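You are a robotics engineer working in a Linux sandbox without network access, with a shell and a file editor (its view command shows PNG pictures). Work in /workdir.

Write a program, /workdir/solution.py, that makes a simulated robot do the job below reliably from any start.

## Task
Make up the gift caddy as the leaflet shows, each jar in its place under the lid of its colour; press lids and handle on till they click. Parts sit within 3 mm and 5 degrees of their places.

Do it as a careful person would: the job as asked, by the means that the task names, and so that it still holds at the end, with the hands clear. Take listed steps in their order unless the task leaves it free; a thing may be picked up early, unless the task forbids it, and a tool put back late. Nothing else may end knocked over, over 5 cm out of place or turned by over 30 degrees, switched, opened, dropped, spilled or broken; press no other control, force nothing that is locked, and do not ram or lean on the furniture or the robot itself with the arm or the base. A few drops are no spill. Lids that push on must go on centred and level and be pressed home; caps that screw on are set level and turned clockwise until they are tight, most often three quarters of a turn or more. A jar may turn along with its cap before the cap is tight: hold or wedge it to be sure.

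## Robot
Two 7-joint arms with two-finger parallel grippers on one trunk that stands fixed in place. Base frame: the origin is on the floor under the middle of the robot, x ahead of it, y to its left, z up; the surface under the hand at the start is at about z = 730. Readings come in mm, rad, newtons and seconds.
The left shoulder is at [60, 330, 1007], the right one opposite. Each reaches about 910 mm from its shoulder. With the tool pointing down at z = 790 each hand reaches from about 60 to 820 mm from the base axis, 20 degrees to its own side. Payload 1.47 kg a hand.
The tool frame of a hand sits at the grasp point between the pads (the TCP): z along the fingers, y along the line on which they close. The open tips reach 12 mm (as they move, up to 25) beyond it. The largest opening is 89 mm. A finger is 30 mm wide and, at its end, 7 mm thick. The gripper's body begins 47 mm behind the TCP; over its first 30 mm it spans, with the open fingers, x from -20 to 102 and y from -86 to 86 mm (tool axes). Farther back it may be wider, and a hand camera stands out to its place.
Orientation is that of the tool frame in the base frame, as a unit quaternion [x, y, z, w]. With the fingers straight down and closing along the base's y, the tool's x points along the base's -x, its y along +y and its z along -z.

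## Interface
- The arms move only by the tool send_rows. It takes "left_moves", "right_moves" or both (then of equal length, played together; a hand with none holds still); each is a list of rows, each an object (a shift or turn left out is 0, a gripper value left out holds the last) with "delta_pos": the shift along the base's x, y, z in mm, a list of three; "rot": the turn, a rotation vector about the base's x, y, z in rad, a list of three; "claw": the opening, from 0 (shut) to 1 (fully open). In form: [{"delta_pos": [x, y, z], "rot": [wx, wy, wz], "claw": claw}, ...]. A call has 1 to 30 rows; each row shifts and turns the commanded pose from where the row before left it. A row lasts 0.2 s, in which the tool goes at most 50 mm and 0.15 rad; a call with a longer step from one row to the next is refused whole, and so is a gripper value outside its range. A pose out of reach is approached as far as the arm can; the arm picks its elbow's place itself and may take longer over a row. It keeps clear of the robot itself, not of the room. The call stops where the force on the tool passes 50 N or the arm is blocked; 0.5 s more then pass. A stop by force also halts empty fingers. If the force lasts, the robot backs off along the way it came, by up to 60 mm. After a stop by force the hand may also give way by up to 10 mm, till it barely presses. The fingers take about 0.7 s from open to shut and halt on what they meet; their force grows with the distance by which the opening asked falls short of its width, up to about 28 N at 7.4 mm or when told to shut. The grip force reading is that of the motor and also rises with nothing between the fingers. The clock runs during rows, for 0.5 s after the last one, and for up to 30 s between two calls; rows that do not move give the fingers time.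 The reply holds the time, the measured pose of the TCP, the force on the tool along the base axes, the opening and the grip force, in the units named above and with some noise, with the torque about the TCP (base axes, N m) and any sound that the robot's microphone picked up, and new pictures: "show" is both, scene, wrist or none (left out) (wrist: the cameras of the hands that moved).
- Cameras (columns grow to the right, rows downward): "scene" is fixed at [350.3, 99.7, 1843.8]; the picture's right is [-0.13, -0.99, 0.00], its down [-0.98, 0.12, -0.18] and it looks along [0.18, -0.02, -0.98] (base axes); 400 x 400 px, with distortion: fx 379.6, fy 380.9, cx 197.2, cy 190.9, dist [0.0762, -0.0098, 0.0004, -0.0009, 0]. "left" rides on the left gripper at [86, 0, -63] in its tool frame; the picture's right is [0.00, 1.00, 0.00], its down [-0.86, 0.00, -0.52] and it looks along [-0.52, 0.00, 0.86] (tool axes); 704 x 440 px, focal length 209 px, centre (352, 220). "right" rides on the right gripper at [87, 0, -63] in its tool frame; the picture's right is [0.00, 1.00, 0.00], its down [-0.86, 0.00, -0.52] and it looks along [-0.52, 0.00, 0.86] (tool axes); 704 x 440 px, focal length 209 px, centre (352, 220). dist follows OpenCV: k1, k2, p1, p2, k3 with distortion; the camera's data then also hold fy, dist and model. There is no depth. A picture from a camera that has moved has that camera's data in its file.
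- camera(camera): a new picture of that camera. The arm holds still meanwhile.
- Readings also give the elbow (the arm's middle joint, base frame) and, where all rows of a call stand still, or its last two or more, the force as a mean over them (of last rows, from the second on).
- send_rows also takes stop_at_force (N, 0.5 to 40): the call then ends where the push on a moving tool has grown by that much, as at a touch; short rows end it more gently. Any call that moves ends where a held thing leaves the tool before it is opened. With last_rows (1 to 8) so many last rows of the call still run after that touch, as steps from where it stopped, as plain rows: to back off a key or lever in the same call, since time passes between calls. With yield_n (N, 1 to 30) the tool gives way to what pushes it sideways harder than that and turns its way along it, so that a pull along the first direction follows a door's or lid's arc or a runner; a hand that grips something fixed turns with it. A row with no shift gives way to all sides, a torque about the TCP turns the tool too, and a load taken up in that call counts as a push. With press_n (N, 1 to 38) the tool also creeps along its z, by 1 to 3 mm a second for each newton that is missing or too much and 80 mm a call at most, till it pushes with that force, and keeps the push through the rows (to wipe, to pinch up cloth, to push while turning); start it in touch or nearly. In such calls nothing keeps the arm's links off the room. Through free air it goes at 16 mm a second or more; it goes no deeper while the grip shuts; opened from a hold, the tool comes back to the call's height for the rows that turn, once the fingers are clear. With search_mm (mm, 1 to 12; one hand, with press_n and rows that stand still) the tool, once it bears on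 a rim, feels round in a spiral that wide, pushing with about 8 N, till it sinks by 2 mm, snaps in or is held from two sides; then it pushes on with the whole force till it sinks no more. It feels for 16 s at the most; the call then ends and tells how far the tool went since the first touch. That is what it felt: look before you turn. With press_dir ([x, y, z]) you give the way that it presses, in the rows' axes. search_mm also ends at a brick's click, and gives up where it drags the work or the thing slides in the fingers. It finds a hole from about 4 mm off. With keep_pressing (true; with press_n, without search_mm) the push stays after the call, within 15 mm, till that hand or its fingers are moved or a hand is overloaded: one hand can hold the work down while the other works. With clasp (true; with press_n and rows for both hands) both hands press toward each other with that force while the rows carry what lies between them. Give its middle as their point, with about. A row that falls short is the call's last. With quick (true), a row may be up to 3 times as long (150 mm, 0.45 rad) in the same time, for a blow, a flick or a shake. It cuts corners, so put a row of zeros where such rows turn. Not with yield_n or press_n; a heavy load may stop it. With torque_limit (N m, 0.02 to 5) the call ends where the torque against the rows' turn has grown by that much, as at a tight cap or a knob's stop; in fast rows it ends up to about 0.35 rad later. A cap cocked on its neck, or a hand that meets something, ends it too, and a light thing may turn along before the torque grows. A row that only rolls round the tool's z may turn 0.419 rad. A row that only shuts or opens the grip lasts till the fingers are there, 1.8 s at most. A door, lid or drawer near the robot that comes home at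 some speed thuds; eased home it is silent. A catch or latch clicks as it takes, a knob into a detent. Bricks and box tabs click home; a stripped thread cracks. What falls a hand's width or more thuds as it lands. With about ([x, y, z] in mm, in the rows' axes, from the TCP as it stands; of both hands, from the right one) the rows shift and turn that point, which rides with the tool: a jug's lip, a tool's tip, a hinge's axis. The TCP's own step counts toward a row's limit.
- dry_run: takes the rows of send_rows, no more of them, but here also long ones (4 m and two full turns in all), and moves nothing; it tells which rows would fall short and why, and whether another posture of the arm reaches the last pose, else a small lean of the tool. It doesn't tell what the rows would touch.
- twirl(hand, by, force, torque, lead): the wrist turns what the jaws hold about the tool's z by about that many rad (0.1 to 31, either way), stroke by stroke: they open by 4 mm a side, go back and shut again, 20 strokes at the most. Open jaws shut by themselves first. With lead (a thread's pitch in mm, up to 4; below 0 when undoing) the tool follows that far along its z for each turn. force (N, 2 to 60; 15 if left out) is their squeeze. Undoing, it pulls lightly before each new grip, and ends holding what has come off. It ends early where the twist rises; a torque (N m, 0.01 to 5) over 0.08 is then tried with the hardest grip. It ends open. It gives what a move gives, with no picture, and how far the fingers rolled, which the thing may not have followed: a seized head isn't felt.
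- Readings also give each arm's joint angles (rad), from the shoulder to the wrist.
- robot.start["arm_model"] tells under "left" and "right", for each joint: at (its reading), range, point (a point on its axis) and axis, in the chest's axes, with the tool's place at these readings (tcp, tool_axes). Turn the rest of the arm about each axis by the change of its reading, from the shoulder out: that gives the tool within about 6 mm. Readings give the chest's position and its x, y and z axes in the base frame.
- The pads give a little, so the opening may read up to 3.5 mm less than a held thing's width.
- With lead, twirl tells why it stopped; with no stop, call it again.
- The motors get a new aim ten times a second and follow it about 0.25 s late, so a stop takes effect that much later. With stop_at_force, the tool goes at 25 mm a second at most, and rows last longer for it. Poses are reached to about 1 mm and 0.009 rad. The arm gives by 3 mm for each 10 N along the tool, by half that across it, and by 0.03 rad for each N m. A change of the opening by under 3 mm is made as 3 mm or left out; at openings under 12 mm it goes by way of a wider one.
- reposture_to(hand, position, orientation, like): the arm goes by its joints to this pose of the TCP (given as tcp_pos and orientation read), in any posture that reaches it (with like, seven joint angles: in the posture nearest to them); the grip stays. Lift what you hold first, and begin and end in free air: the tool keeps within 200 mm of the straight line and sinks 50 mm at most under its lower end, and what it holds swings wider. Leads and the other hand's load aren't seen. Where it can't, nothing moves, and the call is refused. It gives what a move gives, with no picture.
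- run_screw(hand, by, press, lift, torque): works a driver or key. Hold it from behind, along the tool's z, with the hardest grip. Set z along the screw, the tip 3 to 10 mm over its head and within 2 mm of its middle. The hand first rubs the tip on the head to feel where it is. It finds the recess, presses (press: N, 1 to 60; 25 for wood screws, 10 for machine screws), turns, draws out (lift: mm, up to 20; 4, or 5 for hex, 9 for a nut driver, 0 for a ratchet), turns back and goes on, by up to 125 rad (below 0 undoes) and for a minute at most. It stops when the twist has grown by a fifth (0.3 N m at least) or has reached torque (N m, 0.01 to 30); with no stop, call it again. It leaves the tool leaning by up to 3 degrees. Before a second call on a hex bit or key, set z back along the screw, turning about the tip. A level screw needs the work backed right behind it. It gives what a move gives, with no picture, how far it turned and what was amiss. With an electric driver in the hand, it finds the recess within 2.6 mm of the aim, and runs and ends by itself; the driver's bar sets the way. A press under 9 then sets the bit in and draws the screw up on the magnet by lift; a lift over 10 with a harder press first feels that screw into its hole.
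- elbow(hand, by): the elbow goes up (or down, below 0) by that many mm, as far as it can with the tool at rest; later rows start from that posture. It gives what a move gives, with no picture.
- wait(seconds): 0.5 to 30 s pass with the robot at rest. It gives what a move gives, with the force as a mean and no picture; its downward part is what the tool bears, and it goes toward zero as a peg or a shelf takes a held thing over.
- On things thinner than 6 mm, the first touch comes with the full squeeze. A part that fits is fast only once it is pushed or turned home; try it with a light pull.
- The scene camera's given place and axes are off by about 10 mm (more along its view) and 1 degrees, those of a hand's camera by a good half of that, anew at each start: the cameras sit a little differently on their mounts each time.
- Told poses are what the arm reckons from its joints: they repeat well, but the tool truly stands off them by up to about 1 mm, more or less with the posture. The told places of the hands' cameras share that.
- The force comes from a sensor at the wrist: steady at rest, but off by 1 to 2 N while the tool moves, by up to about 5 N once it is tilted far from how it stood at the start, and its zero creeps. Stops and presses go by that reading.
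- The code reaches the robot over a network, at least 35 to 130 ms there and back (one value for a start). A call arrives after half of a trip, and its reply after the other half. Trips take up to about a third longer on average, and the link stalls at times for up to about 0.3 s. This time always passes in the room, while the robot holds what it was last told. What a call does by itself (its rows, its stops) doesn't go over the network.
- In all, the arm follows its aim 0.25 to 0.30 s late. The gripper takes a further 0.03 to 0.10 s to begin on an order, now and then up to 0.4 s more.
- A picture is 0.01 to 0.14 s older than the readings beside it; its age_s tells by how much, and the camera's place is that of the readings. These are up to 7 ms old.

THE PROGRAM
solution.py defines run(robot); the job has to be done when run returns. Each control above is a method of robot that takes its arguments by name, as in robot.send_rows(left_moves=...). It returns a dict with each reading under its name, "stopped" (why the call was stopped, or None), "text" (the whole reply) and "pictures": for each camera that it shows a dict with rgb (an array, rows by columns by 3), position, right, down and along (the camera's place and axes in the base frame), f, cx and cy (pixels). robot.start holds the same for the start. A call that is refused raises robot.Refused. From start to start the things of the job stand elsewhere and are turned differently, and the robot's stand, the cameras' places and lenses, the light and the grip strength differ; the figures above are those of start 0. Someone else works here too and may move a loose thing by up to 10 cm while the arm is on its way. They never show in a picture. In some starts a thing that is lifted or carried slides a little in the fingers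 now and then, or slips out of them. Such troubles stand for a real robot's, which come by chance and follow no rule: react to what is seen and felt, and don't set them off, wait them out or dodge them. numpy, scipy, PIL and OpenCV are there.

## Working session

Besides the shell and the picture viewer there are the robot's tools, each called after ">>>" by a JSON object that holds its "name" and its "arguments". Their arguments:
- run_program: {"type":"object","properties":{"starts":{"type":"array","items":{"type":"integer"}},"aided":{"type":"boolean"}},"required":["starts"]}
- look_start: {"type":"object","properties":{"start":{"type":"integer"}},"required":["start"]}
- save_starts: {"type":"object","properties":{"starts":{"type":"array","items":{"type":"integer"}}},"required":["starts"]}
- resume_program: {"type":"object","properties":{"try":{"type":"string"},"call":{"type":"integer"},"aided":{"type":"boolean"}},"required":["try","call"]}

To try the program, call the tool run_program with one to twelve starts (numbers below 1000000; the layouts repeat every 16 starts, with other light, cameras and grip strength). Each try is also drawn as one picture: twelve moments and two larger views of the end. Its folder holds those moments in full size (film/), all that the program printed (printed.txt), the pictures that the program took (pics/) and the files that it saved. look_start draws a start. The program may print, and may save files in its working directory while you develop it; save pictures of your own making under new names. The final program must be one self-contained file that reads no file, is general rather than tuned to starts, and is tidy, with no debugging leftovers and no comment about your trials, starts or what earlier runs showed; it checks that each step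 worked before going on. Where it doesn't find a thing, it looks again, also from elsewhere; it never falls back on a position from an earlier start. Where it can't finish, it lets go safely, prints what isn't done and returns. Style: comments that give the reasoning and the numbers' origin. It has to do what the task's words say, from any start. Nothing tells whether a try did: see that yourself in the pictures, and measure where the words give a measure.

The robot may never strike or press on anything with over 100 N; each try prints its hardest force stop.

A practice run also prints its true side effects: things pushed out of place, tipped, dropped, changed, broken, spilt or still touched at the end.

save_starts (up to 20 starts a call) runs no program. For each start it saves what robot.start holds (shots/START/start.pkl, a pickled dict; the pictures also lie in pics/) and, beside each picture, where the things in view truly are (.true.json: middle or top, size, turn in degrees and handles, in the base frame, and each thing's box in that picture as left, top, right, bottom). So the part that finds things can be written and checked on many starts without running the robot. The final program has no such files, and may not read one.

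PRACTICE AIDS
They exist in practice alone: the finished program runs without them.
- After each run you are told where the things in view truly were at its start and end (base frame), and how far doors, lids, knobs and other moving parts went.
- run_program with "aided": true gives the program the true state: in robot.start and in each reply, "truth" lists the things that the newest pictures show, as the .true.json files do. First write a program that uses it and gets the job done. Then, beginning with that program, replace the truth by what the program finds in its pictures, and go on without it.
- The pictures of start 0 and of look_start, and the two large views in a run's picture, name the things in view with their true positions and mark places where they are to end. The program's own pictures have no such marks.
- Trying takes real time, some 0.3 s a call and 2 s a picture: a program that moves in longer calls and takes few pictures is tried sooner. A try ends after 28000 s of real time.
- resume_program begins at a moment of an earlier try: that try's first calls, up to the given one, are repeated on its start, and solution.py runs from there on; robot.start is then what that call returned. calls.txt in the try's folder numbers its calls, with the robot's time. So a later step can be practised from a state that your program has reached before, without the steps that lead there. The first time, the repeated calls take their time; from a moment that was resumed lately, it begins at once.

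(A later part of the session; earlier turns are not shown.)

```bash
cd /workdir && cat src/90_job.py
```

```text
# ---------------------------------------------------------------- the job

class Job(Table):

    # ------------------------------------------------------------ getting about

    def way_to(self, arm, goal, then=(), like=None, styles=None):
        """An empty hand rather swings, which also sets its posture; a full one rather goes straight."""
        skin, obstacles = arm.skin(), self.obstacles(arm)
        ways = (route(arm, arm.joints, arm.pose, goal, skin, obstacles, swings, then, like)
                for swings in styles or (not arm.load, bool(arm.load)))
        return next(filter(None, ways), None)

    def travel(self, arm, way):
        if not way:
            raise Trouble(f"the {arm.side} hand has no clear way")
        if not way.swings:
            arm.move(*way.up, *way.down)
        elif arm.move(*way.up) and arm.swing(way.down[0], way.joints):
            arm.move(*way.down[1:])
        elif not arm.stopped:
            # The robot has refused the swing.
            return self.travel(arm, self.way_to(arm, way.down[-1], styles=[False]))
        if arm.load:
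            self.check_hold(arm)
        if arm.stopped:
            raise Trouble(f"the {arm.side} hand was stopped: {arm.stopped}")

    def retire(self, arm):
        if np.linalg.norm((arm.pose - arm.rest)[:3, 3]) > 10:
            self.travel(arm, self.way_to(arm, arm.rest))

    def visit(self, arm, poses):
        """Takes the empty hand to the first of the poses that it can get to, and looks."""
        obstacles = self.obstacles(arm)
        for T in poses:
            if arm.reaches(T) and clearance(carry(T, hand_skin(89)), obstacles) > 25:
                way = self.way_to(arm, T)
                if way:
                    self.travel(arm, way)
                    arm.grip(WIDE_OPEN)
                    return [self.look(arm)]
        return []

    def watch(self, arm, thing):
        """Has the free hand look at what the other one holds, from beside its fingers."""
        T, blind = thing.pose, self.other(arm).hand() + self.solids(thing)
        points = carry(T, thing.kind.shape.edges[::6, :3])
        target = points.mean(axis=0) - 25 * UP

        def merit(tool):
            eye = carry(tool, CAMERA_AT)
            seen = ~np.any([solid.hides(eye, points) for solid in blind], axis=0)
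            return seen.mean() * (0.3 + abs(unit(target - eye) @ thing.parent.pose[:3, 1])) / np.linalg.norm(target - eye) * (eye[2] - TABLE) ** 0.5

        bearings = arm.bearing(target) + np.arange(-60, 61, 15)
        poses = [outlook(target, *how) for how in itertools.product(bearings, (35, 45, 55), (230, 290))]
        return self.visit(arm, sorted(poses, key=merit, reverse=True))

    def find_again(self, thing):
        """Searches for a thing around its last place, from several sides."""
        dbg("find again", thing.name)
        last = thing.pose[:3, 3]
        free = [arm for arm in self.arms if not arm.load]
        arm = min(free, key=lambda arm: np.linalg.norm(last - arm.linkage.shoulder))
        if len(free) == 2:
            self.retire(self.other(arm))
        kind, views = thing.kind, []
        for aside in (0, -50, 50):
            views += self.visit(arm, [outlook(last, arm.bearing(last) + aside * share, slope, distance)
                                      for share in (1, 0.5) for slope in (15, 28, 40) for distance in (290, 350)])
            if len(views) < 2:
                continue
            plan = Plan(views, last[:2] - 150 - kind.half, last[:2] + 150 + kind.half)
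            yaws = (0,) if kind.is_round else yaw_of(thing.pose) + np.arange(-45, 46, 3)
            for T, support in search(plan, kind.shape, last[2], kind.levels, yaws, 6):
                right = not thing.colour or self.has_colour(thing, T, views)
                dbg("  candidate", T[:3, 3], round(support, 2), right)
                if support > SURE and right:
                    thing.lost = False
                    return thing.put(T)
        raise Trouble(f"can't find the {thing.name}")

    # ------------------------------------------------------------ taking and leaving

    def check_hold(self, arm):
        thing = arm.load
        if arm.opening < 0.5 * thing.kind.width:
            thing.put(pose((*thing.pose[:2, 3], thing.origin[2, 3]), thing.origin[:3, :3]))
            arm.load, thing.lost = None, True
            raise Trouble(f"the {thing.name} slipped out of the fingers")

    def choose(self, thing, start, goal):
        """How a thing is most easily taken at the start and put at the goal; None if it can't be."""
        kind, options = thing.kind, []
        for arm in self.arms:
            obstacles = self.obstacles(arm, thing, other_rests=True)
            for grasp in kind.grasps:
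                puts = easiest(arm, [goal @ turn for turn in kind.turns], grasp, kind.gaps[1], obstacles, 3)
                poses = [start @ turn @ lean for turn in kind.turns for lean in kind.leans]
                takes = puts and easiest(arm, poses, grasp, kind.gaps[0], obstacles, 3)
                options += [(a + b + np.linalg.norm(turn_between(A, B)) / 2, arm, obstacles, grasp, A, B)
                            for a, A in takes for b, B in puts]
        for cost, arm, obstacles, grasp, A, B in sorted(options, key=lambda option: option[0])[:12]:
            above, over = raised(A @ grasp, RISE), raised(B @ grasp, RISE)
            loaded = np.vstack([hand_skin(kind.width), carry(inverse(grasp), kind.shape.skin)])
            # Either the arm begins in a usual posture, or in that which leads to one at the goal.
            backward = (way[-1] for q in itertools.islice(arm.linkage.postures(over), 1)
                        for way in [straight(arm, q, over, above)] if way)
            for joints in itertools.chain(itertools.islice(arm.linkage.postures(above), 2), backward):
                if (route(arm, joints, above, over, loaded, obstacles, False, [B @ grasp]) and
                        route(arm, arm.rest_joints, arm.rest, above, hand_skin(kind.gaps[0]), obstacles, True, [A @ grasp], joints)):
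                    dbg(f"{thing.name}: {arm.side} cost {cost:.1f} tilt {np.degrees(np.arccos(min(1, -(A @ grasp)[2, 2]))):.0f} x {grasp[0, 3]:.0f}",
                        f"yaw {yaw_of(A @ grasp):.0f} -> {yaw_of(B @ grasp):.0f}", joints)
                    return Choice(arm, grasp, inverse(start) @ A, joints)
        return None

    def free_spots(self, thing):
        """Bare places in the front of the table with room for the fingers, nearest to a thing first."""
        spots = np.array(list(itertools.product(range(400, 701, 30), range(-270, 391, 30), [TABLE + 8])))
        room = np.min([solid.distance(spots) for solid in self.solids(thing) + self.ground[:1]], axis=0)
        # Half way to the caddy both arms are likely to reach it.
        aim = (thing.pose + 2 * self.caddy.pose)[:3, 3] / 3 * (0.75, 1, 1)
        return [standing(x, y, TABLE) for x, y, _ in sorted(spots[room > 62], key=lambda spot: np.linalg.norm(spot - aim))]

    def fetch(self, thing):
        """Takes a thing so that it can go to its place. Where no grasp serves at both ends, a jar
        or lid is first set down on a bare spot."""
        choice = self.choose(thing, thing.pose, self.seat_of(thing))
        if not choice and thing.kind.is_round:
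            for spot in self.free_spots(thing)[:30:3]:
                first = self.choose(thing, spot, self.seat_of(thing)) and self.choose(thing, thing.pose, spot)
                if first:
                    self.take(thing, first)
                    self.set_down(first.arm, spot)
                    choice = self.choose(thing, thing.pose, self.seat_of(thing))
                    break
        if not choice:
            raise Trouble(f"no hand can take the {thing.name} to its place")
        self.take(thing, choice)

    def set_down(self, arm, spot):
        thing = arm.load
        spot = spot @ self.hover(arm, spot, 30)
        if self.lower(arm, spot) > 10:
            raise Trouble(f"something is in the way of the {thing.name}")
        self.let_go(arm, None)
        thing.put(standing(*thing.pose[:2, 3], TABLE, yaw_of(thing.pose)))
        thing.lost = not self.refit(thing, [self.look(arm)], dict(x=8, y=8, yaw=3))

    def take(self, thing, choice):
        kind, arm, grasp, turn = thing.kind, choice.arm, choice.grasp, choice.turn
        self.retire(self.other(arm))
        arm.grip(kind.gaps[0])
        T = thing.pose @ turn @ grasp
        approach = functools.partial(self.way_to, arm, raised(T, RISE), [T], choice.joints)
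        way = approach(styles=[True])
        if not way:
            self.retire(arm)
        self.travel(arm, way or approach())
        spans = dict(x=8, y=8) if kind.is_round else dict(x=8, y=5, yaw=2)
        if not self.refit(thing, [self.look(arm)], spans):
            thing.lost = True
            raise Trouble(f"the {thing.name} has been moved")
        T, above = thing.pose @ turn, arm.pose
        if arm.move(raised(T @ grasp, RISE - 5), T @ grasp, step=5, guard=4):
            arm.grip(0)
        if arm.stopped or abs(arm.opening - kind.width) > min(3.5, kind.width / 2):
            dbg("  no grip", arm.opening, arm.stopped, (T @ grasp - arm.pose)[:3, 3])
            arm.grip(kind.gaps[0])
            arm.move(above)
            raise Trouble(f"the fingers missed the {thing.name}")
        # The pads centre it between them and square it up; along them it stays where it stood.
        slip = (inverse(arm.pose) @ T @ grasp)[:3, 3] * (1, 0, 1)
        thing.origin, arm.clicked = thing.pose, False
        thing.parent, thing.local, thing.doubted, arm.load = arm, pose(slip) @ inverse(grasp), False, thing
        dbg("  gripped", arm.opening, slip, arm.force - arm.idle_force)
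        if not kind.is_round and not arm.move(raised(arm.pose, 15), step=5, guard=20):
            dbg("  stuck", arm.force - arm.idle_force)
            self.check_hold(arm)
            self.let_go(arm, None)
            raise Trouble(f"the {thing.name} sticks in its stand")

    def let_go(self, arm, parent):
        thing = arm.load
        thing.put(thing.pose, parent)
        arm.load = None
        arm.grip(thing.kind.gaps[1])
        arm.move(raised(arm.pose, RISE), step=15)

    def hover(self, arm, goal, height, back=0):
        """Brings the load above its goal, its underside at that height over the table and, if
        wished, a little back so that it hides less. Gives the turn of the goal that it chose."""
        thing = arm.load
        grasp, kind = inverse(thing.local), thing.kind
        puts = easiest(arm, [goal @ turn for turn in kind.turns], grasp, kind.gaps[1], self.obstacles(arm), 6, spare=0)
        puts.sort(key=lambda put: put[0] + np.linalg.norm(turn_between(thing.pose, put[1])) / 2)
        for _, T in puts:
            above = drawn_in(arm, shifted(T, (TABLE + height - T[2, 3]) * UP - back * T[:3, 0]) @ grasp)
            way = self.way_to(arm, above, [T @ grasp])
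            if way:
                self.travel(arm, way)
                return inverse(goal) @ T
        raise Trouble(f"the {thing.name} can't be brought to its place")

    def sight(self, arm):
        """Looks where the caddy is now and how the load sits in the fingers. Gives the views."""
        thing, views = arm.load, [self.look(arm)]
        pads = arm.pose @ pose((0, 0, tip_length(thing.kind.width) - 8))
        slides = dict(x=10, z=10, pitch=8)
        # The hand's own camera tells depth to only 3 mm, which is worse than the grasp is known.
        # For a jar or lid it serves to notice a slide; then the other hand comes to measure it.
        T, support = self.fitted(thing, views, slides, pads)
        ray = unit(pads[:3, 3] - views[0].eye)
        shift = carry(T @ inverse(thing.pose), pads[:3, 3]) - pads[:3, 3]
        dbg("  in hand", round(support, 2), round(shift @ ray, 1), round(np.linalg.norm(np.cross(shift, ray)), 1),
            round(np.degrees(np.linalg.norm(turn_between(T, thing.pose))), 1), truth=(thing, thing.pose))
        steady = (support > SURE and abs(shift @ ray) < 3.5 and np.linalg.norm(np.cross(shift, ray)) < 1.5
                  and np.linalg.norm(turn_between(T, thing.pose)) < 0.05)
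        if thing.doubted or not (steady and thing.kind.is_round):
            views += self.watch(self.other(arm), thing)
            self.refit(thing, views, slides, pads)
        if thing is self.handle:
            self.refit(thing, views, dict(x=1, y=1, z=1, roll=0.5, pitch=0.5, yaw=0.5))
        if not self.refit(self.caddy, views, dict(x=8, y=8, yaw=3)):
            self.caddy.lost = True
            raise Trouble("the caddy has been moved")
        thing.doubted = True        # until it is gripped anew: a second try follows a mishap
        return views

    def lower(self, arm, goal, guard=4):
        """Moves the load to a pose, gently, and tells how far above it the load has stopped."""
        thing = arm.load
        arm.move(raised(goal, -1.5) @ inverse(thing.local), step=3, guard=guard)
        self.check_hold(arm)
        dbg("  lowered", (thing.pose - goal)[:3, 3], arm.force - arm.idle_force, bool(arm.stopped))
        return (thing.pose - goal)[2, 3]

    def line_up(self, arm, goal, *heights):
        thing = arm.load
        arm.move(*[raised(goal, height) @ inverse(thing.local) for height in heights], step=5, guard=4)
        self.check_hold(arm)

    # ------------------------------------------------------------ the steps

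    def seat_of(self, thing):
        T = self.caddy.pose @ thing.seat
        return pose(T[:3, 3]) if thing.kind.is_round else T

    def turn_caddy(self, home):
        """Takes the caddy and sets it down near its home, facing the robot as nearly as one
        hand can manage. The handle goes in most easily with the caddy at -8 degrees."""
        caddy = self.caddy
        left = abs(wrapped(yaw_of(caddy.pose) + 8))
        yaws = [yaw for yaw in (-8, 0, -16, 8, -24, 16, 24, -156, 156, -164, 164) if abs(wrapped(yaw + 8)) < left - 5]
        for yaw, shift in itertools.product(yaws, itertools.product((-15, -30, 0), (0, 15, -15, 30))):
            goal = standing(*(home + shift), TABLE, yaw)
            clear = clearance(carry(goal, CADDY.skin), self.solids(caddy) + self.ground[:1]) > 10
            choice = clear and self.choose(caddy, caddy.pose, goal)
            if choice:
                dbg("caddy goal", shift, yaw)
                self.take(caddy, choice)
                return self.set_down(choice.arm, goal)
        raise Trouble("no hand can turn the caddy")

    def face_caddy(self):
        """Turns the empty caddy if its pocket faces away, where no hand could slot the card in.
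        So far out an arm barely spans half a turn, so it may go by stages."""
        home = self.caddy.pose[:2, 3]
        if abs(yaw_of(self.caddy.pose)) > 30:
            while not -20 < yaw_of(self.caddy.pose) < 5:
                self.persist(self.turn_caddy, home)

    def put_jar(self, arm, jar):
        turn = self.hover(arm, self.seat_of(jar), FLOOR + JAR_HEIGHT + 12)
        self.sight(arm)
        seat = self.seat_of(jar) @ turn
        self.line_up(arm, seat, (jar.pose - seat)[2, 3] - 3, 8)
        if arm.stopped or self.lower(arm, seat) > 4:
            raise Trouble(f"the {jar.name} doesn't go into its cell")
        self.let_go(arm, self.caddy)
        jar.put(pose((*jar.pose[:2, 3], TABLE + FLOOR)), self.caddy)

    def put_lid(self, arm, lid):
        jar = self.jars[self.lids.index(lid)]
        turn = self.hover(arm, self.seat_of(lid), FLOOR + LID_HOME + LID_HEIGHT + 12, back=60)
        self.refit(jar, self.sight(arm), dict(x=8, y=8))
        home = pose(jar.pose[:3, 3] + LID_HOME * UP) @ turn
        self.line_up(arm, home, (lid.pose - home)[2, 3] - 2, 16)
        # A lid that has slid over the neck stops 2 mm short of home, one on the neck's rim 10 mm.
        if arm.stopped or self.lower(arm, home) > 6.5:
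            raise Trouble(f"the {lid.name} caught on the jar's rim")
        if not arm.press(22, 7):
            self.let_go(arm, self.caddy)
            lid.put(home, self.caddy)
            return self.push_home(arm, lid, LID_HEIGHT)
        # The jar now hangs on its lid and can be set exactly into the middle of its cell.
        lid.put(pose((*lid.pose[:2, 3], home[2, 3]), lid.pose[:3, :3]), arm)
        seat = pose(self.seat_of(lid)[:3, 3], lid.pose[:3, :3])
        if np.linalg.norm((seat - lid.pose)[:2, 3]) > 1:
            arm.move(raised(arm.pose, 4), raised(seat, 4) @ inverse(lid.local), step=3)
            self.lower(arm, seat)
        self.let_go(arm, self.caddy)
        jar.put(pose((*lid.pose[:2, 3], TABLE + FLOOR)), self.caddy)
        lid.put(raised(jar.pose, LID_HOME), self.caddy)

    def put_flat(self, arm, part):
        """Slots in a divider or the card. Each is only 2 or 3 mm shorter than its slot, so one
        corner goes in first, a little inside; that end is then laid against the slot's end, drawn
        back by the play, and the other end let down. The card also slides down the caddy's wall."""
        is_card = part is self.card
        mouth, play = (POCKET_TOP - POCKET_FLOOR - CARD_FALL, 1.5) if is_card else (RIM - FLOOR, 1.0)
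        turn = self.hover(arm, self.seat_of(part), 92 if is_card else RIM + 12)
        self.sight(arm)
        seat, end = self.seat_of(part) @ turn, -np.sign(part.local[0, 0])
        slope = np.degrees(5.5 / part.kind.half)    # 11 mm between the two corners

        def at(along, height, tipped=1, across=2 * is_card):
            tip = swung(Y, end * slope * tipped, end * part.kind.half * X)
            return seat @ pose((end * along, across, height)) @ tip @ inverse(part.local)

        clear = (part.pose - seat)[2, 3] - 3
        entered = arm.move(at(-2.5, clear, 1, -5 * is_card), at(-2.5, mouth + 6, 1, -5 * is_card), step=5, guard=4)
        entered = entered and arm.move(at(-2.5, mouth + 5), at(-2.5, mouth - 7), step=2, guard=6)
        dbg("  entered", entered, (inverse(seat) @ part.pose)[:3, 3], arm.force - arm.idle_force)
        if entered:
            arm.move(at(play + 1.5, mouth - 7), step=2, guard=6)
            dbg("  flush", (inverse(seat) @ part.pose)[:3, 3], arm.force - arm.idle_force, bool(arm.stopped))
            seat = shifted(seat, seat[:3, 0] * end * 1.5)
            arm.move(at(0, mouth - 7), at(0, mouth - 7, 0), step=2, guard=6)
            dbg("  level", (inverse(seat) @ part.pose)[:3, 3], arm.force - arm.idle_force, bool(arm.stopped))
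        if not entered or self.lower(arm, seat, guard=8) > 3:
            raise Trouble(f"the {part.name} doesn't go into its slot")
        self.let_go(arm, self.caddy)
        part.local = raised(part.seat @ turn, -CARD_FALL * is_card)
        views = [self.look(hand) for hand in self.arms]
        self.refit(self.caddy, views, dict(x=5, y=5, yaw=2))
        self.refit(part, views, dict(x=4, z=6, pitch=3))

    def put_handle(self, arm, handle):
        turn = self.hover(arm, self.seat_of(handle), SOCKET_TOP + 18)
        self.sight(arm)
        seat = self.seat_of(handle) @ turn
        self.line_up(arm, seat, (handle.pose - seat)[2, 3] - 3)
        # The sockets leave each leg 1 mm of play; if one lands on the rim, the hand feels around.
        for x, y, yaw in ((0, 0, 0), (1.4, 0, 0), (-1.4, 0, 0), (0, 1.4, 0), (0, -1.4, 0), (0, 0, 0.6), (0, 0, -0.6)):
            self.line_up(arm, seat @ standing(x, y, 0, yaw), SOCKET_TOP - HANDLE_HOME + 6)
            if self.lower(arm, seat @ standing(x, y, 0, yaw)) < 8:
                break
        else:
            raise Trouble("the handle doesn't go into its sockets")
        clicked = arm.press(22, 5)
        self.let_go(arm, self.caddy)
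        handle.put(seat, self.caddy)
        if not clicked:
            self.push_home(arm, handle, BAR + 8)

    def push_home(self, arm, thing, top):
        """Presses on the middle of a thing's top with the shut fingertips, for a catch that takes
        more than the pads' friction passes on."""
        axes = arm.pose[:3, :3]
        corner = (np.clip(-100 * axes[2, 0], -13, 13), 0, tip_length(0))
        touch = pose(carry(thing.pose, top * UP) - axes @ corner, axes)
        arm.grip(0)
        arm.move(raised(touch, 15), raised(touch, -4), step=3, guard=4)
        dbg("  tips on", (arm.pose - touch)[:3, 3], arm.force - arm.idle_force)
        clicked = arm.press(38, 8)
        arm.move(raised(touch, RISE))
        if not clicked:
            raise Trouble(f"the {thing.name} didn't click")

    def install(self, part):
        put = (self.put_jar if part.kind is JARS else self.put_lid if part.kind is LIDS
               else self.put_handle if part is self.handle else self.put_flat)
        if part.parent not in self.arms:
            self.fetch(part)
        put(part.parent, part)

    def persist(self, step, *how):
        """Tries a step up to six times; before each try it looks for whatever has gone astray."""
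        for tries_left in range(5, -1, -1):
            try:
                for thing in [self.caddy] + self.parts:
                    if thing.lost:
                        self.find_again(thing)
                return step(*how)
            except Trouble as trouble:
                dbg("TROUBLE", trouble)
                if not tries_left:
                    raise
                for arm in self.arms:
                    if arm.load:
                        arm.move(raised(arm.pose, 25), step=10)

    def stand_down(self):
        """Puts back what a hand still holds, as well as it can, and takes both hands away."""
        for arm in self.arms:
            with contextlib.suppress(Trouble):
                if arm.load:
                    with contextlib.suppress(Trouble):
                        self.hover(arm, arm.load.origin, 25)
                if arm.load:
                    self.lower(arm, raised(arm.load.pose, TABLE - arm.load.pose[2, 3]))
                    self.let_go(arm, None)
                self.retire(arm)

    def run(self):
        undone = list(self.parts)
        try:
            self.survey()
            self.face_caddy()
            while undone:
                self.persist(self.install, undone[0])
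                undone.pop(0)
        except Trouble as trouble:
            print(f"Stopped: {trouble}. Not in place: {', '.join(part.name for part in undone)}.")
        self.stand_down()


def run(robot):
    Job(robot).run()
```

```bash
cd /workdir && cat src/10_geometry.py src/20_kinematics.py src/30_solids.py src/35_kit.py src/40_hand.py
```

```text
import contextlib
import dataclasses
import functools
import itertools

import cv2
import numpy as np
from scipy import fft
from scipy.optimize import least_squares, linear_sum_assignment
from scipy.spatial.transform import Rotation

X, Y, UP = np.eye(3)


# ---------------------------------------------------------------- poses (4 x 4, mm and degrees)

def pose(place=(0, 0, 0), axes=np.eye(3)):
    T = np.eye(4)
    T[:3, :3], T[:3, 3] = axes, place
    return T


def spin(axis, degrees):
    return Rotation.from_rotvec(np.radians(degrees) * np.asarray(axis, float)).as_matrix()


def standing(x, y, z, yaw=0.0):
    return pose((x, y, z), spin(UP, yaw))


def shifted(T, by):
    return pose(T[:3, 3] + by, T[:3, :3])


def raised(T, by):
    return shifted(T, by * UP)


def swung(axis, degrees, pivot):
    """A turn about an axis through the pivot."""
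    R = spin(axis, degrees)
    return pose(pivot - R @ pivot, R)


def inverse(T):
    return pose(-T[:3, 3] @ T[:3, :3], T[:3, :3].T)


def carry(T, points):
    """Points moved by T; columns beyond the third ride along unchanged."""
    points = np.array(points, float)
    points[..., :3] = points[..., :3] @ T[:3, :3].T + T[:3, 3]
    return points


def turn_between(A, B):
    """The rotation vector (base axes, rad) that takes A's axes to B's."""
    return Rotation.from_matrix(B[:3, :3] @ A[:3, :3].T).as_rotvec()


def between(A, B, share):
    turn = Rotation.from_rotvec(share * turn_between(A, B)).as_matrix()
    return pose(A[:3, 3] + share * (B[:3, 3] - A[:3, 3]), turn @ A[:3, :3])


def steps_between(A, B, length):
    """How many steps lead from A to B if each goes at most that many mm, or 3 mrad for each mm."""
    return int(max(np.linalg.norm(B[:3, 3] - A[:3, 3]), np.linalg.norm(turn_between(A, B)) / 0.003) / length) + 1


def yaw_of(T):
    return np.degrees(np.arctan2(T[1, 0], T[0, 0]))


def wrapped(degrees):
    return (degrees + 180) % 360 - 180


def unit(v):
    return v / (np.linalg.norm(v, axis=-1, keepdims=True) + 1e-12)


def tool_axes(yaw, tilt, roll=0):
    """Fingers down with the camera toward yaw; tilt leans the tips that way, roll sideways."""
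    return spin(UP, yaw) @ spin(Y, -tilt) @ spin(X, 180 + roll)


# ---------------------------------------------------------------- arm kinematics

class Linkage:
    """The joints of one arm, from the model that the robot tells at the start."""

    def __init__(self, start, side):
        model = start["arm_model"][side]
        chest = pose(start["chest position"], np.array(start["chest axes"]).T)
        self.zero, self.limits = np.array(model["at"]), np.array(model["range"])
        self.points = carry(chest, model["point"])
        self.axes = unit(np.array(model["axis"]) @ chest[:3, :3].T)
        self.tool = chest @ pose(model["tcp"], np.array(model["tool_axes"]).T)
        self.shoulder = self.points[0]
        # The wrist joint sits behind the TCP and to one side of the tool's axis.
        wrist = carry(inverse(self.tool), self.points[5])
        self.wrist_back, self.wrist_aside = -wrist[2], np.hypot(wrist[0], wrist[1])
        # How far to the left the elbow may go; until the room is known, no farther than the shoulders.
        self.leftmost = abs(self.shoulder[1]) - 5

    def forward(self, q):
        """The tool's pose, and a point and the direction of each joint's axis."""
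        turns = Rotation.from_rotvec(self.axes * (q - self.zero)[:, None]).as_matrix()
        R, t = np.eye(3), np.zeros(3)
        points, axes = np.empty((7, 3)), np.empty((7, 3))
        for i, turn in enumerate(turns):
            points[i], axes[i] = R @ self.points[i] + t, R @ self.axes[i]
            R = R @ turn
            t = points[i] - R @ self.points[i]
        return pose(t, R) @ self.tool, points, axes

    def stretch(self, T):
        """The least distance from shoulder to wrist joint with which the tool takes this pose."""
        out = T[:3, 3] - self.wrist_back * T[:3, 2] - self.shoulder
        along = out @ T[:3, 2]
        return np.hypot(along, np.linalg.norm(out - along * T[:3, 2]) - self.wrist_aside)

    def follow(self, q, goal, elbow_normal=None):
        """Joints for goal by least joint motion from q, as the robot follows rows; None if there
        are none. With elbow_normal the elbow is also brought into the plane across that."""
        for _ in range(40):
            T, points, axes = self.forward(q)
            # Lengths in metres, so that they weigh about as much as the angles.
            J = np.vstack([np.cross(axes, T[:3, 3] - points).T / 1000, axes.T])
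            miss = np.r_[(goal[:3, 3] - T[:3, 3]) / 1000, turn_between(T, goal)]
            arrived = np.linalg.norm(miss) < 5e-4
            if elbow_normal is not None:
                swing = np.cross(axes, points[3] - points) @ elbow_normal * (np.arange(7) < 3)
                J = np.vstack([J, swing / 1000])
                miss = np.r_[miss, (self.shoulder - points[3]) @ elbow_normal / 1000]
            if arrived and np.linalg.norm(miss) < 2e-3:
                inside = (q > self.limits[:, 0] + 0.05) & (q < self.limits[:, 1] - 0.05)
                return q if inside.all() else None
            step = J.T @ np.linalg.solve(J @ J.T + 1e-5 * np.eye(len(J)), miss)
            q = q + step * min(1, 0.4 / np.abs(step).max())
        return None

    def postures(self, goal):
        """Joints for goal with the elbow up, and then with it leaning more and more to the right,
        away from the wall along the table's left side."""
        out = goal[:3, 3] - self.wrist_back * goal[:3, 2] - self.shoulder
        bearing = np.degrees(np.arctan2(out[1], out[0]))
        roll = wrapped(np.degrees(np.arctan2(goal[0, 1], -goal[1, 1])) - bearing)
        sense = np.sign(self.axes[0, 2])
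        guess = np.array([sense * np.radians(bearing), 0.4, 0, 1.8, 0, 1.0, -sense * np.radians(roll)])
        for lean in (0, 8, 16, 26, 38):
            q = self.follow(guess, goal, spin(unit(out), lean) @ unit(np.cross(UP, out)))
            # If it leans, it leans well over: from a nearly upright upper arm it would swing wildly.
            if q is not None and self.forward(q)[1][3, 1] < self.leftmost and (lean == 0 or abs(q[1]) > 0.55):
                if abs(q[2]) > np.pi / 2:
                    # Half a turn of joints 1 and 3 with joint 2 mirrored is the same posture, off the limits.
                    q[:3] = q[0] - np.pi * np.sign(q[0]), -q[1], q[2] - np.pi * np.sign(q[2])
                yield q

    def leaned(self, q, degrees):
        """The tool's pose and the joints after the whole arm has rolled to the right about its shoulder."""
        T, points, _ = self.forward(q)
        roll = swung(X, degrees, self.shoulder)
        normal = unit(np.cross(points[3] - self.shoulder, points[5] - self.shoulder))
        return roll @ T, self.follow(q, roll @ T, roll[:3, :3] @ normal)


# ---------------------------------------------------------------- solids and shapes

class Solid:
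    """A box, or a cylinder along its own z, given by its pose and half sizes."""

    def __init__(self, T, half, is_round=False):
        self.T, self.half, self.is_round = T, np.array(half, float), is_round
        self.reach = np.linalg.norm(half)

    def placed(self, T):
        return Solid(T @ self.T, self.half, self.is_round)

    def distance(self, points):
        """How far each point lies outside (below 0: inside)."""
        p = np.abs((points - self.T[:3, 3]) @ self.T[:3, :3])
        if self.is_round:
            over = np.c_[np.hypot(p[:, 0], p[:, 1]), p[:, 2]] - self.half[1:]
        else:
            over = p - self.half
        return np.linalg.norm(np.maximum(over, 0), axis=1) + np.minimum(over.max(axis=1), 0)

    def hides(self, eye, points, grow=0.0):
        """Whether the solid, grown by some mm, cuts the line from the eye to each point."""
        half = self.half + grow
        start = (eye - self.T[:3, 3]) @ self.T[:3, :3]
        way = (points - eye) @ self.T[:3, :3] + 1e-9
        a, b = (-half - start) / way, (half - start) / way
        enter, leave = np.minimum(a, b), np.maximum(a, b)
        if self.is_round:
            speed = (way[:, :2] ** 2).sum(axis=1)
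            nearest = -(way[:, :2] @ start[:2]) / speed
            inside = nearest ** 2 - (start[:2] @ start[:2] - half[0] ** 2) / speed
            chord = np.where(inside > 0, np.sqrt(np.abs(inside)), -1.0)
            enter[:, 0], leave[:, 0] = nearest - chord, nearest + chord
        return np.maximum(enter.max(axis=1), 0) < np.minimum(leave.min(axis=1), 1)

    def skin(self, spacing):
        """Points all over the surface."""
        steps = [np.linspace(-1, 1, int(2 * h / spacing) + 2) for h in self.half]
        grid = np.array(list(itertools.product(*steps)))
        grid = grid[np.abs(grid).max(axis=1) == 1]
        if self.is_round:
            grid[:, :2] = unit(grid[:, :2]) * np.abs(grid[:, :2]).max(axis=1, keepdims=True)
        return carry(self.T, grid * self.half)


def clearance(skin, solids, enough=30.0):
    """The least gap, up to `enough`, between solids and a body given as rows of point and radius."""
    points, radii = skin[:, :3], skin[:, 3]
    middle = points.mean(axis=0)
    extent = (np.linalg.norm(points - middle, axis=1) + radii).max() + enough
    near = [solid for solid in solids if np.linalg.norm(solid.T[:3, 3] - middle) < extent + solid.reach]
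    return min([(solid.distance(points) - radii).min() for solid in near] + [enough])


def box(x, y, z):
    """A box by its (low, high) along each axis."""
    bounds = np.array([x, y, z], float)
    return Solid(pose(bounds.mean(axis=1)), np.abs(bounds[:, 1] - bounds[:, 0]) / 2)


def cylinder(radius, low, high):
    return tube(radius, (0, 0, low), (0, 0, high))


def tube(radius, a, b):
    """A cylinder from point a to point b."""
    way = np.subtract(b, a, dtype=float)
    axes = Rotation.align_vectors([way], [UP])[0].as_matrix()
    return Solid(pose(a + way / 2, axes), (radius, radius, np.linalg.norm(way) / 2), True)


def ring(count):
    """Cosines and sines of angles spread evenly round a circle."""
    angles = np.linspace(0, 2 * np.pi, count, endpoint=False)
    return np.c_[np.cos(angles), np.sin(angles)]


# An edge is a table with a row every few mm: a point, the direction of the edge there, and a
# radius. With a radius the row stands for the outline of a rod round that line, which lies
# elsewhere for each viewpoint; the radius's sign tells the side.

def line(*corners, spacing=3.0):
    rows = []
    for a, b in zip(np.array(corners[:-1], float), np.array(corners[1:], float)):
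        count = max(1, int(np.linalg.norm(b - a) / spacing))
        rows += [np.r_[a + (b - a) * (i + 0.5) / count, unit(b - a), 0] for i in range(count)]
    return np.array(rows)


def rectangle(x, y, z, spacing=3.0):
    return line(*[(x[i], y[j], z) for i, j in ((0, 0), (1, 0), (1, 1), (0, 1), (0, 0))], spacing=spacing)


def circle(radius, z, x=0.0, y=0.0, spacing=3.0):
    count = int(2 * np.pi * radius / spacing)
    return np.array([(x + radius * c, y + radius * s, z, -s, c, 0, 0) for c, s in ring(count)])


def rod(radius, *corners):
    axis = line(*corners)[:, :6]
    return np.vstack([np.c_[axis, np.full(len(axis), side * radius)] for side in (1, -1)])


class Shape:
    """What a kind of thing fills (solids), which edges it shows, and what of it can't be seen
    through (all of it, unless told), in its own frame."""

    def __init__(self, solids, edges, opaque=None):
        self.solids, self.edges, self.opaque = solids, np.vstack(edges), opaque or solids

    def skin(self):
        """Rows of a point on its surface and a radius of 0."""
        return np.pad(np.vstack([solid.skin(12) for solid in self.solids]), ((0, 0), (0, 1)))

    def __add__(self, other):
        return Shape(self.solids + other.solids, [self.edges, other.edges])

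    def moved(self, T):
        edges = np.c_[carry(T, self.edges[:, :3]), self.edges[:, 3:6] @ T[:3, :3].T, self.edges[:, 6]]
        return Shape(self.at(T), [edges], [solid.placed(T) for solid in self.opaque])

    def at(self, T):
        return [solid.placed(T) for solid in self.solids]


# ---------------------------------------------------------------- the kit
# Each thing's frame has its origin in the middle of its underside, z up. Flat parts and the handle
# run along their x. The caddy's x points away from its card pocket. Sizes are measured on the parts.

TABLE = 730.0
STAND_FLOOR = 4.0       # dividers, card and handle wait in stands, this far above the table


def plate(length, thick, height, notches=(), from_top=True, printed=()):
    """A flat part on edge; each notch is 5 mm wide and reaches half way through its height."""
    a, b = length / 2, thick / 2
    ends = [-a] + [x + side * 2.5 for x in notches for side in (-1, 1)] + [a]
    cut, whole = (height, 0) if from_top else (0, height)
    edges = [line((x, -b, z), (x, b, z), spacing=1) for x in (-a, a) for z in (0, height)]
    for y in (-b, b):
        edges += [line((-a, y, cut), (-a, y, whole), (a, y, whole), (a, y, cut))]
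        edges += [line((x0, y, cut), (x1, y, cut)) for x0, x1 in zip(ends[::2], ends[1::2])]
        edges += [line((x, y, cut), (x, y, height / 2)) for x in ends[1:-1]]
    return Shape([box((-a, a), (-b, b), (0, height))], edges + list(printed))


def block(x, y, z):
    """A box with all its edges."""
    posts = [line((i, j, z[0]), (i, j, z[1])) for i in x for j in y]
    return Shape([box(x, y, z)], posts + [rectangle(x, y, level) for level in z])


LONG_DIVIDER = plate(210, 4, 40, (-36, 36))
SHORT_DIVIDER = plate(138, 4, 40, (0,), from_top=False)
RACK = Shape([box((-65, 65), (-55, 55), (-STAND_FLOOR, 0))]
             + [box((s * 40, s * 62), (-52, 52), (0, 14)) for s in (1, -1)], [rectangle((-65, 65), (-55, 55), -2)])
RACK_SLOTS = (LONG_DIVIDER, pose((0, 40, 0))), (SHORT_DIVIDER, pose()), (SHORT_DIVIDER, pose((0, -40, 0)))
CARD = plate(70, 3, 68)                         # printed on its -y face
CARD_STAND = block((-30, 30), (-12, 12), (-STAND_FLOOR, 14.5))

FLOOR, RIM = 6.0, 46.0                          # heights of the caddy's floor and of its walls
SOCKET_Y, SOCKET_TOP = 123.0, 40.0
POCKET = Shape([box((-84, -76), (-40, 40), (0, 20))],
               [line((-76, -40, z), (-84, -40, z), (-84, 40, z), (-76, 40, z)) for z in (0, 20)])
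CADDY = Shape(
    [box((-76, 76), (-112, 112), (0, FLOOR))]
    + [box((s * 70, s * 76), (-112, 112), (0, RIM)) for s in (1, -1)]
    + [box((-76, 76), (s * 106, s * 112), (0, RIM)) for s in (1, -1)]
    + [box((-11, 11), (s * 112, s * 134), (0, SOCKET_TOP)) for s in (1, -1)],
    [rectangle((-76, 76), (-112, 112), RIM), rectangle((-70, 70), (-106, 106), RIM),
     rectangle((-76, 76), (-112, 112), 0, spacing=6)]
    + [line((x, y, 0), (x, y, RIM)) for x in (-76, 76) for y in (-112, 112)]
    + [line((-11, s * 112, SOCKET_TOP), (-11, s * 134, SOCKET_TOP), (11, s * 134, SOCKET_TOP),
            (11, s * 112, SOCKET_TOP)) for s in (1, -1)]
    + [circle(5.8, SOCKET_TOP, y=s * SOCKET_Y) for s in (1, -1)])

JAR_RADIUS, JAR_HEIGHT = 27.2, 70.0
BAND = (31.0, 56.5)                             # the coloured label round the clear jar
JAR = Shape([cylinder(JAR_RADIUS, 0, 58), cylinder(24.3, 58, JAR_HEIGHT)],
            [circle(JAR_RADIUS, BAND[0]), circle(JAR_RADIUS, BAND[1]), circle(24.3, JAR_HEIGHT, spacing=2),
             rod(JAR_RADIUS, (0, 0, BAND[0]), (0, 0, BAND[1]))], [cylinder(JAR_RADIUS, BAND[0], BAND[1] - 0.5)])

# A lid is 58 by 14 mm; its edges are rounded, so its outline lies a little inside that.
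LID_HEIGHT = 14.0
LID = Shape([cylinder(28.2, 0, 13)], [circle(28.8, 12.8, spacing=2), circle(28.3, 0)])

BAR = 135.5                                     # height of the handle's grip


def bow(bend=34.5, wire=4.8):
    """The handle's two bent rods, each from a foot up and over to the grip."""
    arc = [(SOCKET_Y - bend + bend * np.cos(a), 0, BAR - bend + bend * np.sin(a)) for a in np.linspace(0, np.pi / 2, 5)]
    half = np.array([(SOCKET_Y, 0, 0), *arc, (43, 0, BAR)])
    sides = half, half * (-1, 1, 1)
    solids = [tube(wire, a, b) for side in sides for a, b in zip(side, side[1:])]
    edges = [rod(wire, *side) for side in sides] + [circle(wire, 0, x=side[0, 0], spacing=1.5) for side in sides]
    return Shape(solids, edges)


HANDLE = bow() + block((-43, 43), (-7.7, 7.7), (BAR - 7.7, BAR + 7.7))
HANDLE_STAND = Shape(
    [box((-140, 140), (-15, 15), (-STAND_FLOOR, 0))] + [tube(12, (x, 0, 0), (x, 0, 35.5)) for x in (-123, 123)],
    [rectangle((-140, 140), (-15, 15), -2)] + [circle(11.8, 35.5, x=x) for x in (-123, 123)])

# The leaflet's board stands in its frame's x-z plane and leans back with it.
LEAFLET = Shape([box((-213, 213), (-3, 8), (0, 480))], [line((-210, 0, 300), (-210, 0, 4), (210, 0, 4), (210, 0, 300))])


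# ---------------------------------------------------------------- the hand (tool frame)

WIDE_OPEN = 88.8
PAD_WIDTH = 30.0


def tip_length(opening):
    """How far the tips reach beyond the TCP: they swing on 55 mm links, from 12 mm to 25 mm."""
    return np.sqrt(55 ** 2 - (opening / 2 - 8.9) ** 2) - 29.8


def fingers(opening):
    """Each finger as boxes: its 7 mm end, its shank, and the links that flare out behind it."""
    tip, inner = tip_length(opening), opening / 2
    steps = ((0, 12, 7), (12, 42, 14), (42, 60, 30), (60, 85, 45))   # from, to behind the tip; thickness
    return [box((-15, 15), (side * inner, side * (inner + thick)), (tip - back, tip - front))
            for side in (1, -1) for front, back, thick in steps]


HAND_BODY = [
    box((-26, 32), (-55, 55), (-90, -44)),       # housing, front part
    box((-38, 40), (-48, 48), (-190, -90)),      # housing, back part and flange
    box((-58, -33), (-19, 19), (-121, -81)),     # cable box
]
HAND_CAMERA = box((40, 114), (-46, 46), (-102, -60))
CAMERA_AT = np.array([86.0, 0, -64])


@functools.cache
def hand_skin(opening):
    """Rows of a point on the hand and the radius that it stands for: the finger ends are known
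    closely, the rest only to some 4 mm."""
    parts = fingers(opening)
    fine, coarse = parts[:2] + parts[4:6], parts[2:4] + parts[6:] + HAND_BODY + [HAND_CAMERA]
    return np.vstack([np.c_[points, np.full(len(points), radius)]
                      for solids, spacing, radius in ((fine, 8, 0), (coarse, 16, 4))
                      for points in (solid.skin(spacing) for solid in solids)])


def pinch(x, level, yaw, tilt, width):
    """The tool's pose, in a thing's frame, for taking it from above at x. The fingers' lowest
    corner is at the given level, and the more they lean, the nearer that corner they touch."""
    axes, slant = tool_axes(yaw, tilt), np.sin(np.radians(tilt))
    aside = np.clip(18 * slant, -7, 7)
    return pose((x, 0, level + PAD_WIDTH / 2 * abs(slant) - aside * slant) - axes @ (-aside, 0, tip_length(width)), axes)

# The outline of the open fingers' ends as the hand's own camera sees it. Their edges are rounded,
# so it lies a little inside the boxes above.
FINGER_OUTLINE = Shape([], [edge for s in (1, -1) for edge in (
    line((-11, s * 45.8, 12.2), (11, s * 45.8, 12.2), spacing=1),
    line((-15, s * 44.85, 7), (-15, s * 44.85, -20), spacing=1),
    line((15, s * 47.5, 10.2), (15, s * 50, 10.2), spacing=0.3),
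    line((15, s * 52.1, 8), (15, s * 52.1, 2), spacing=0.5))])
```

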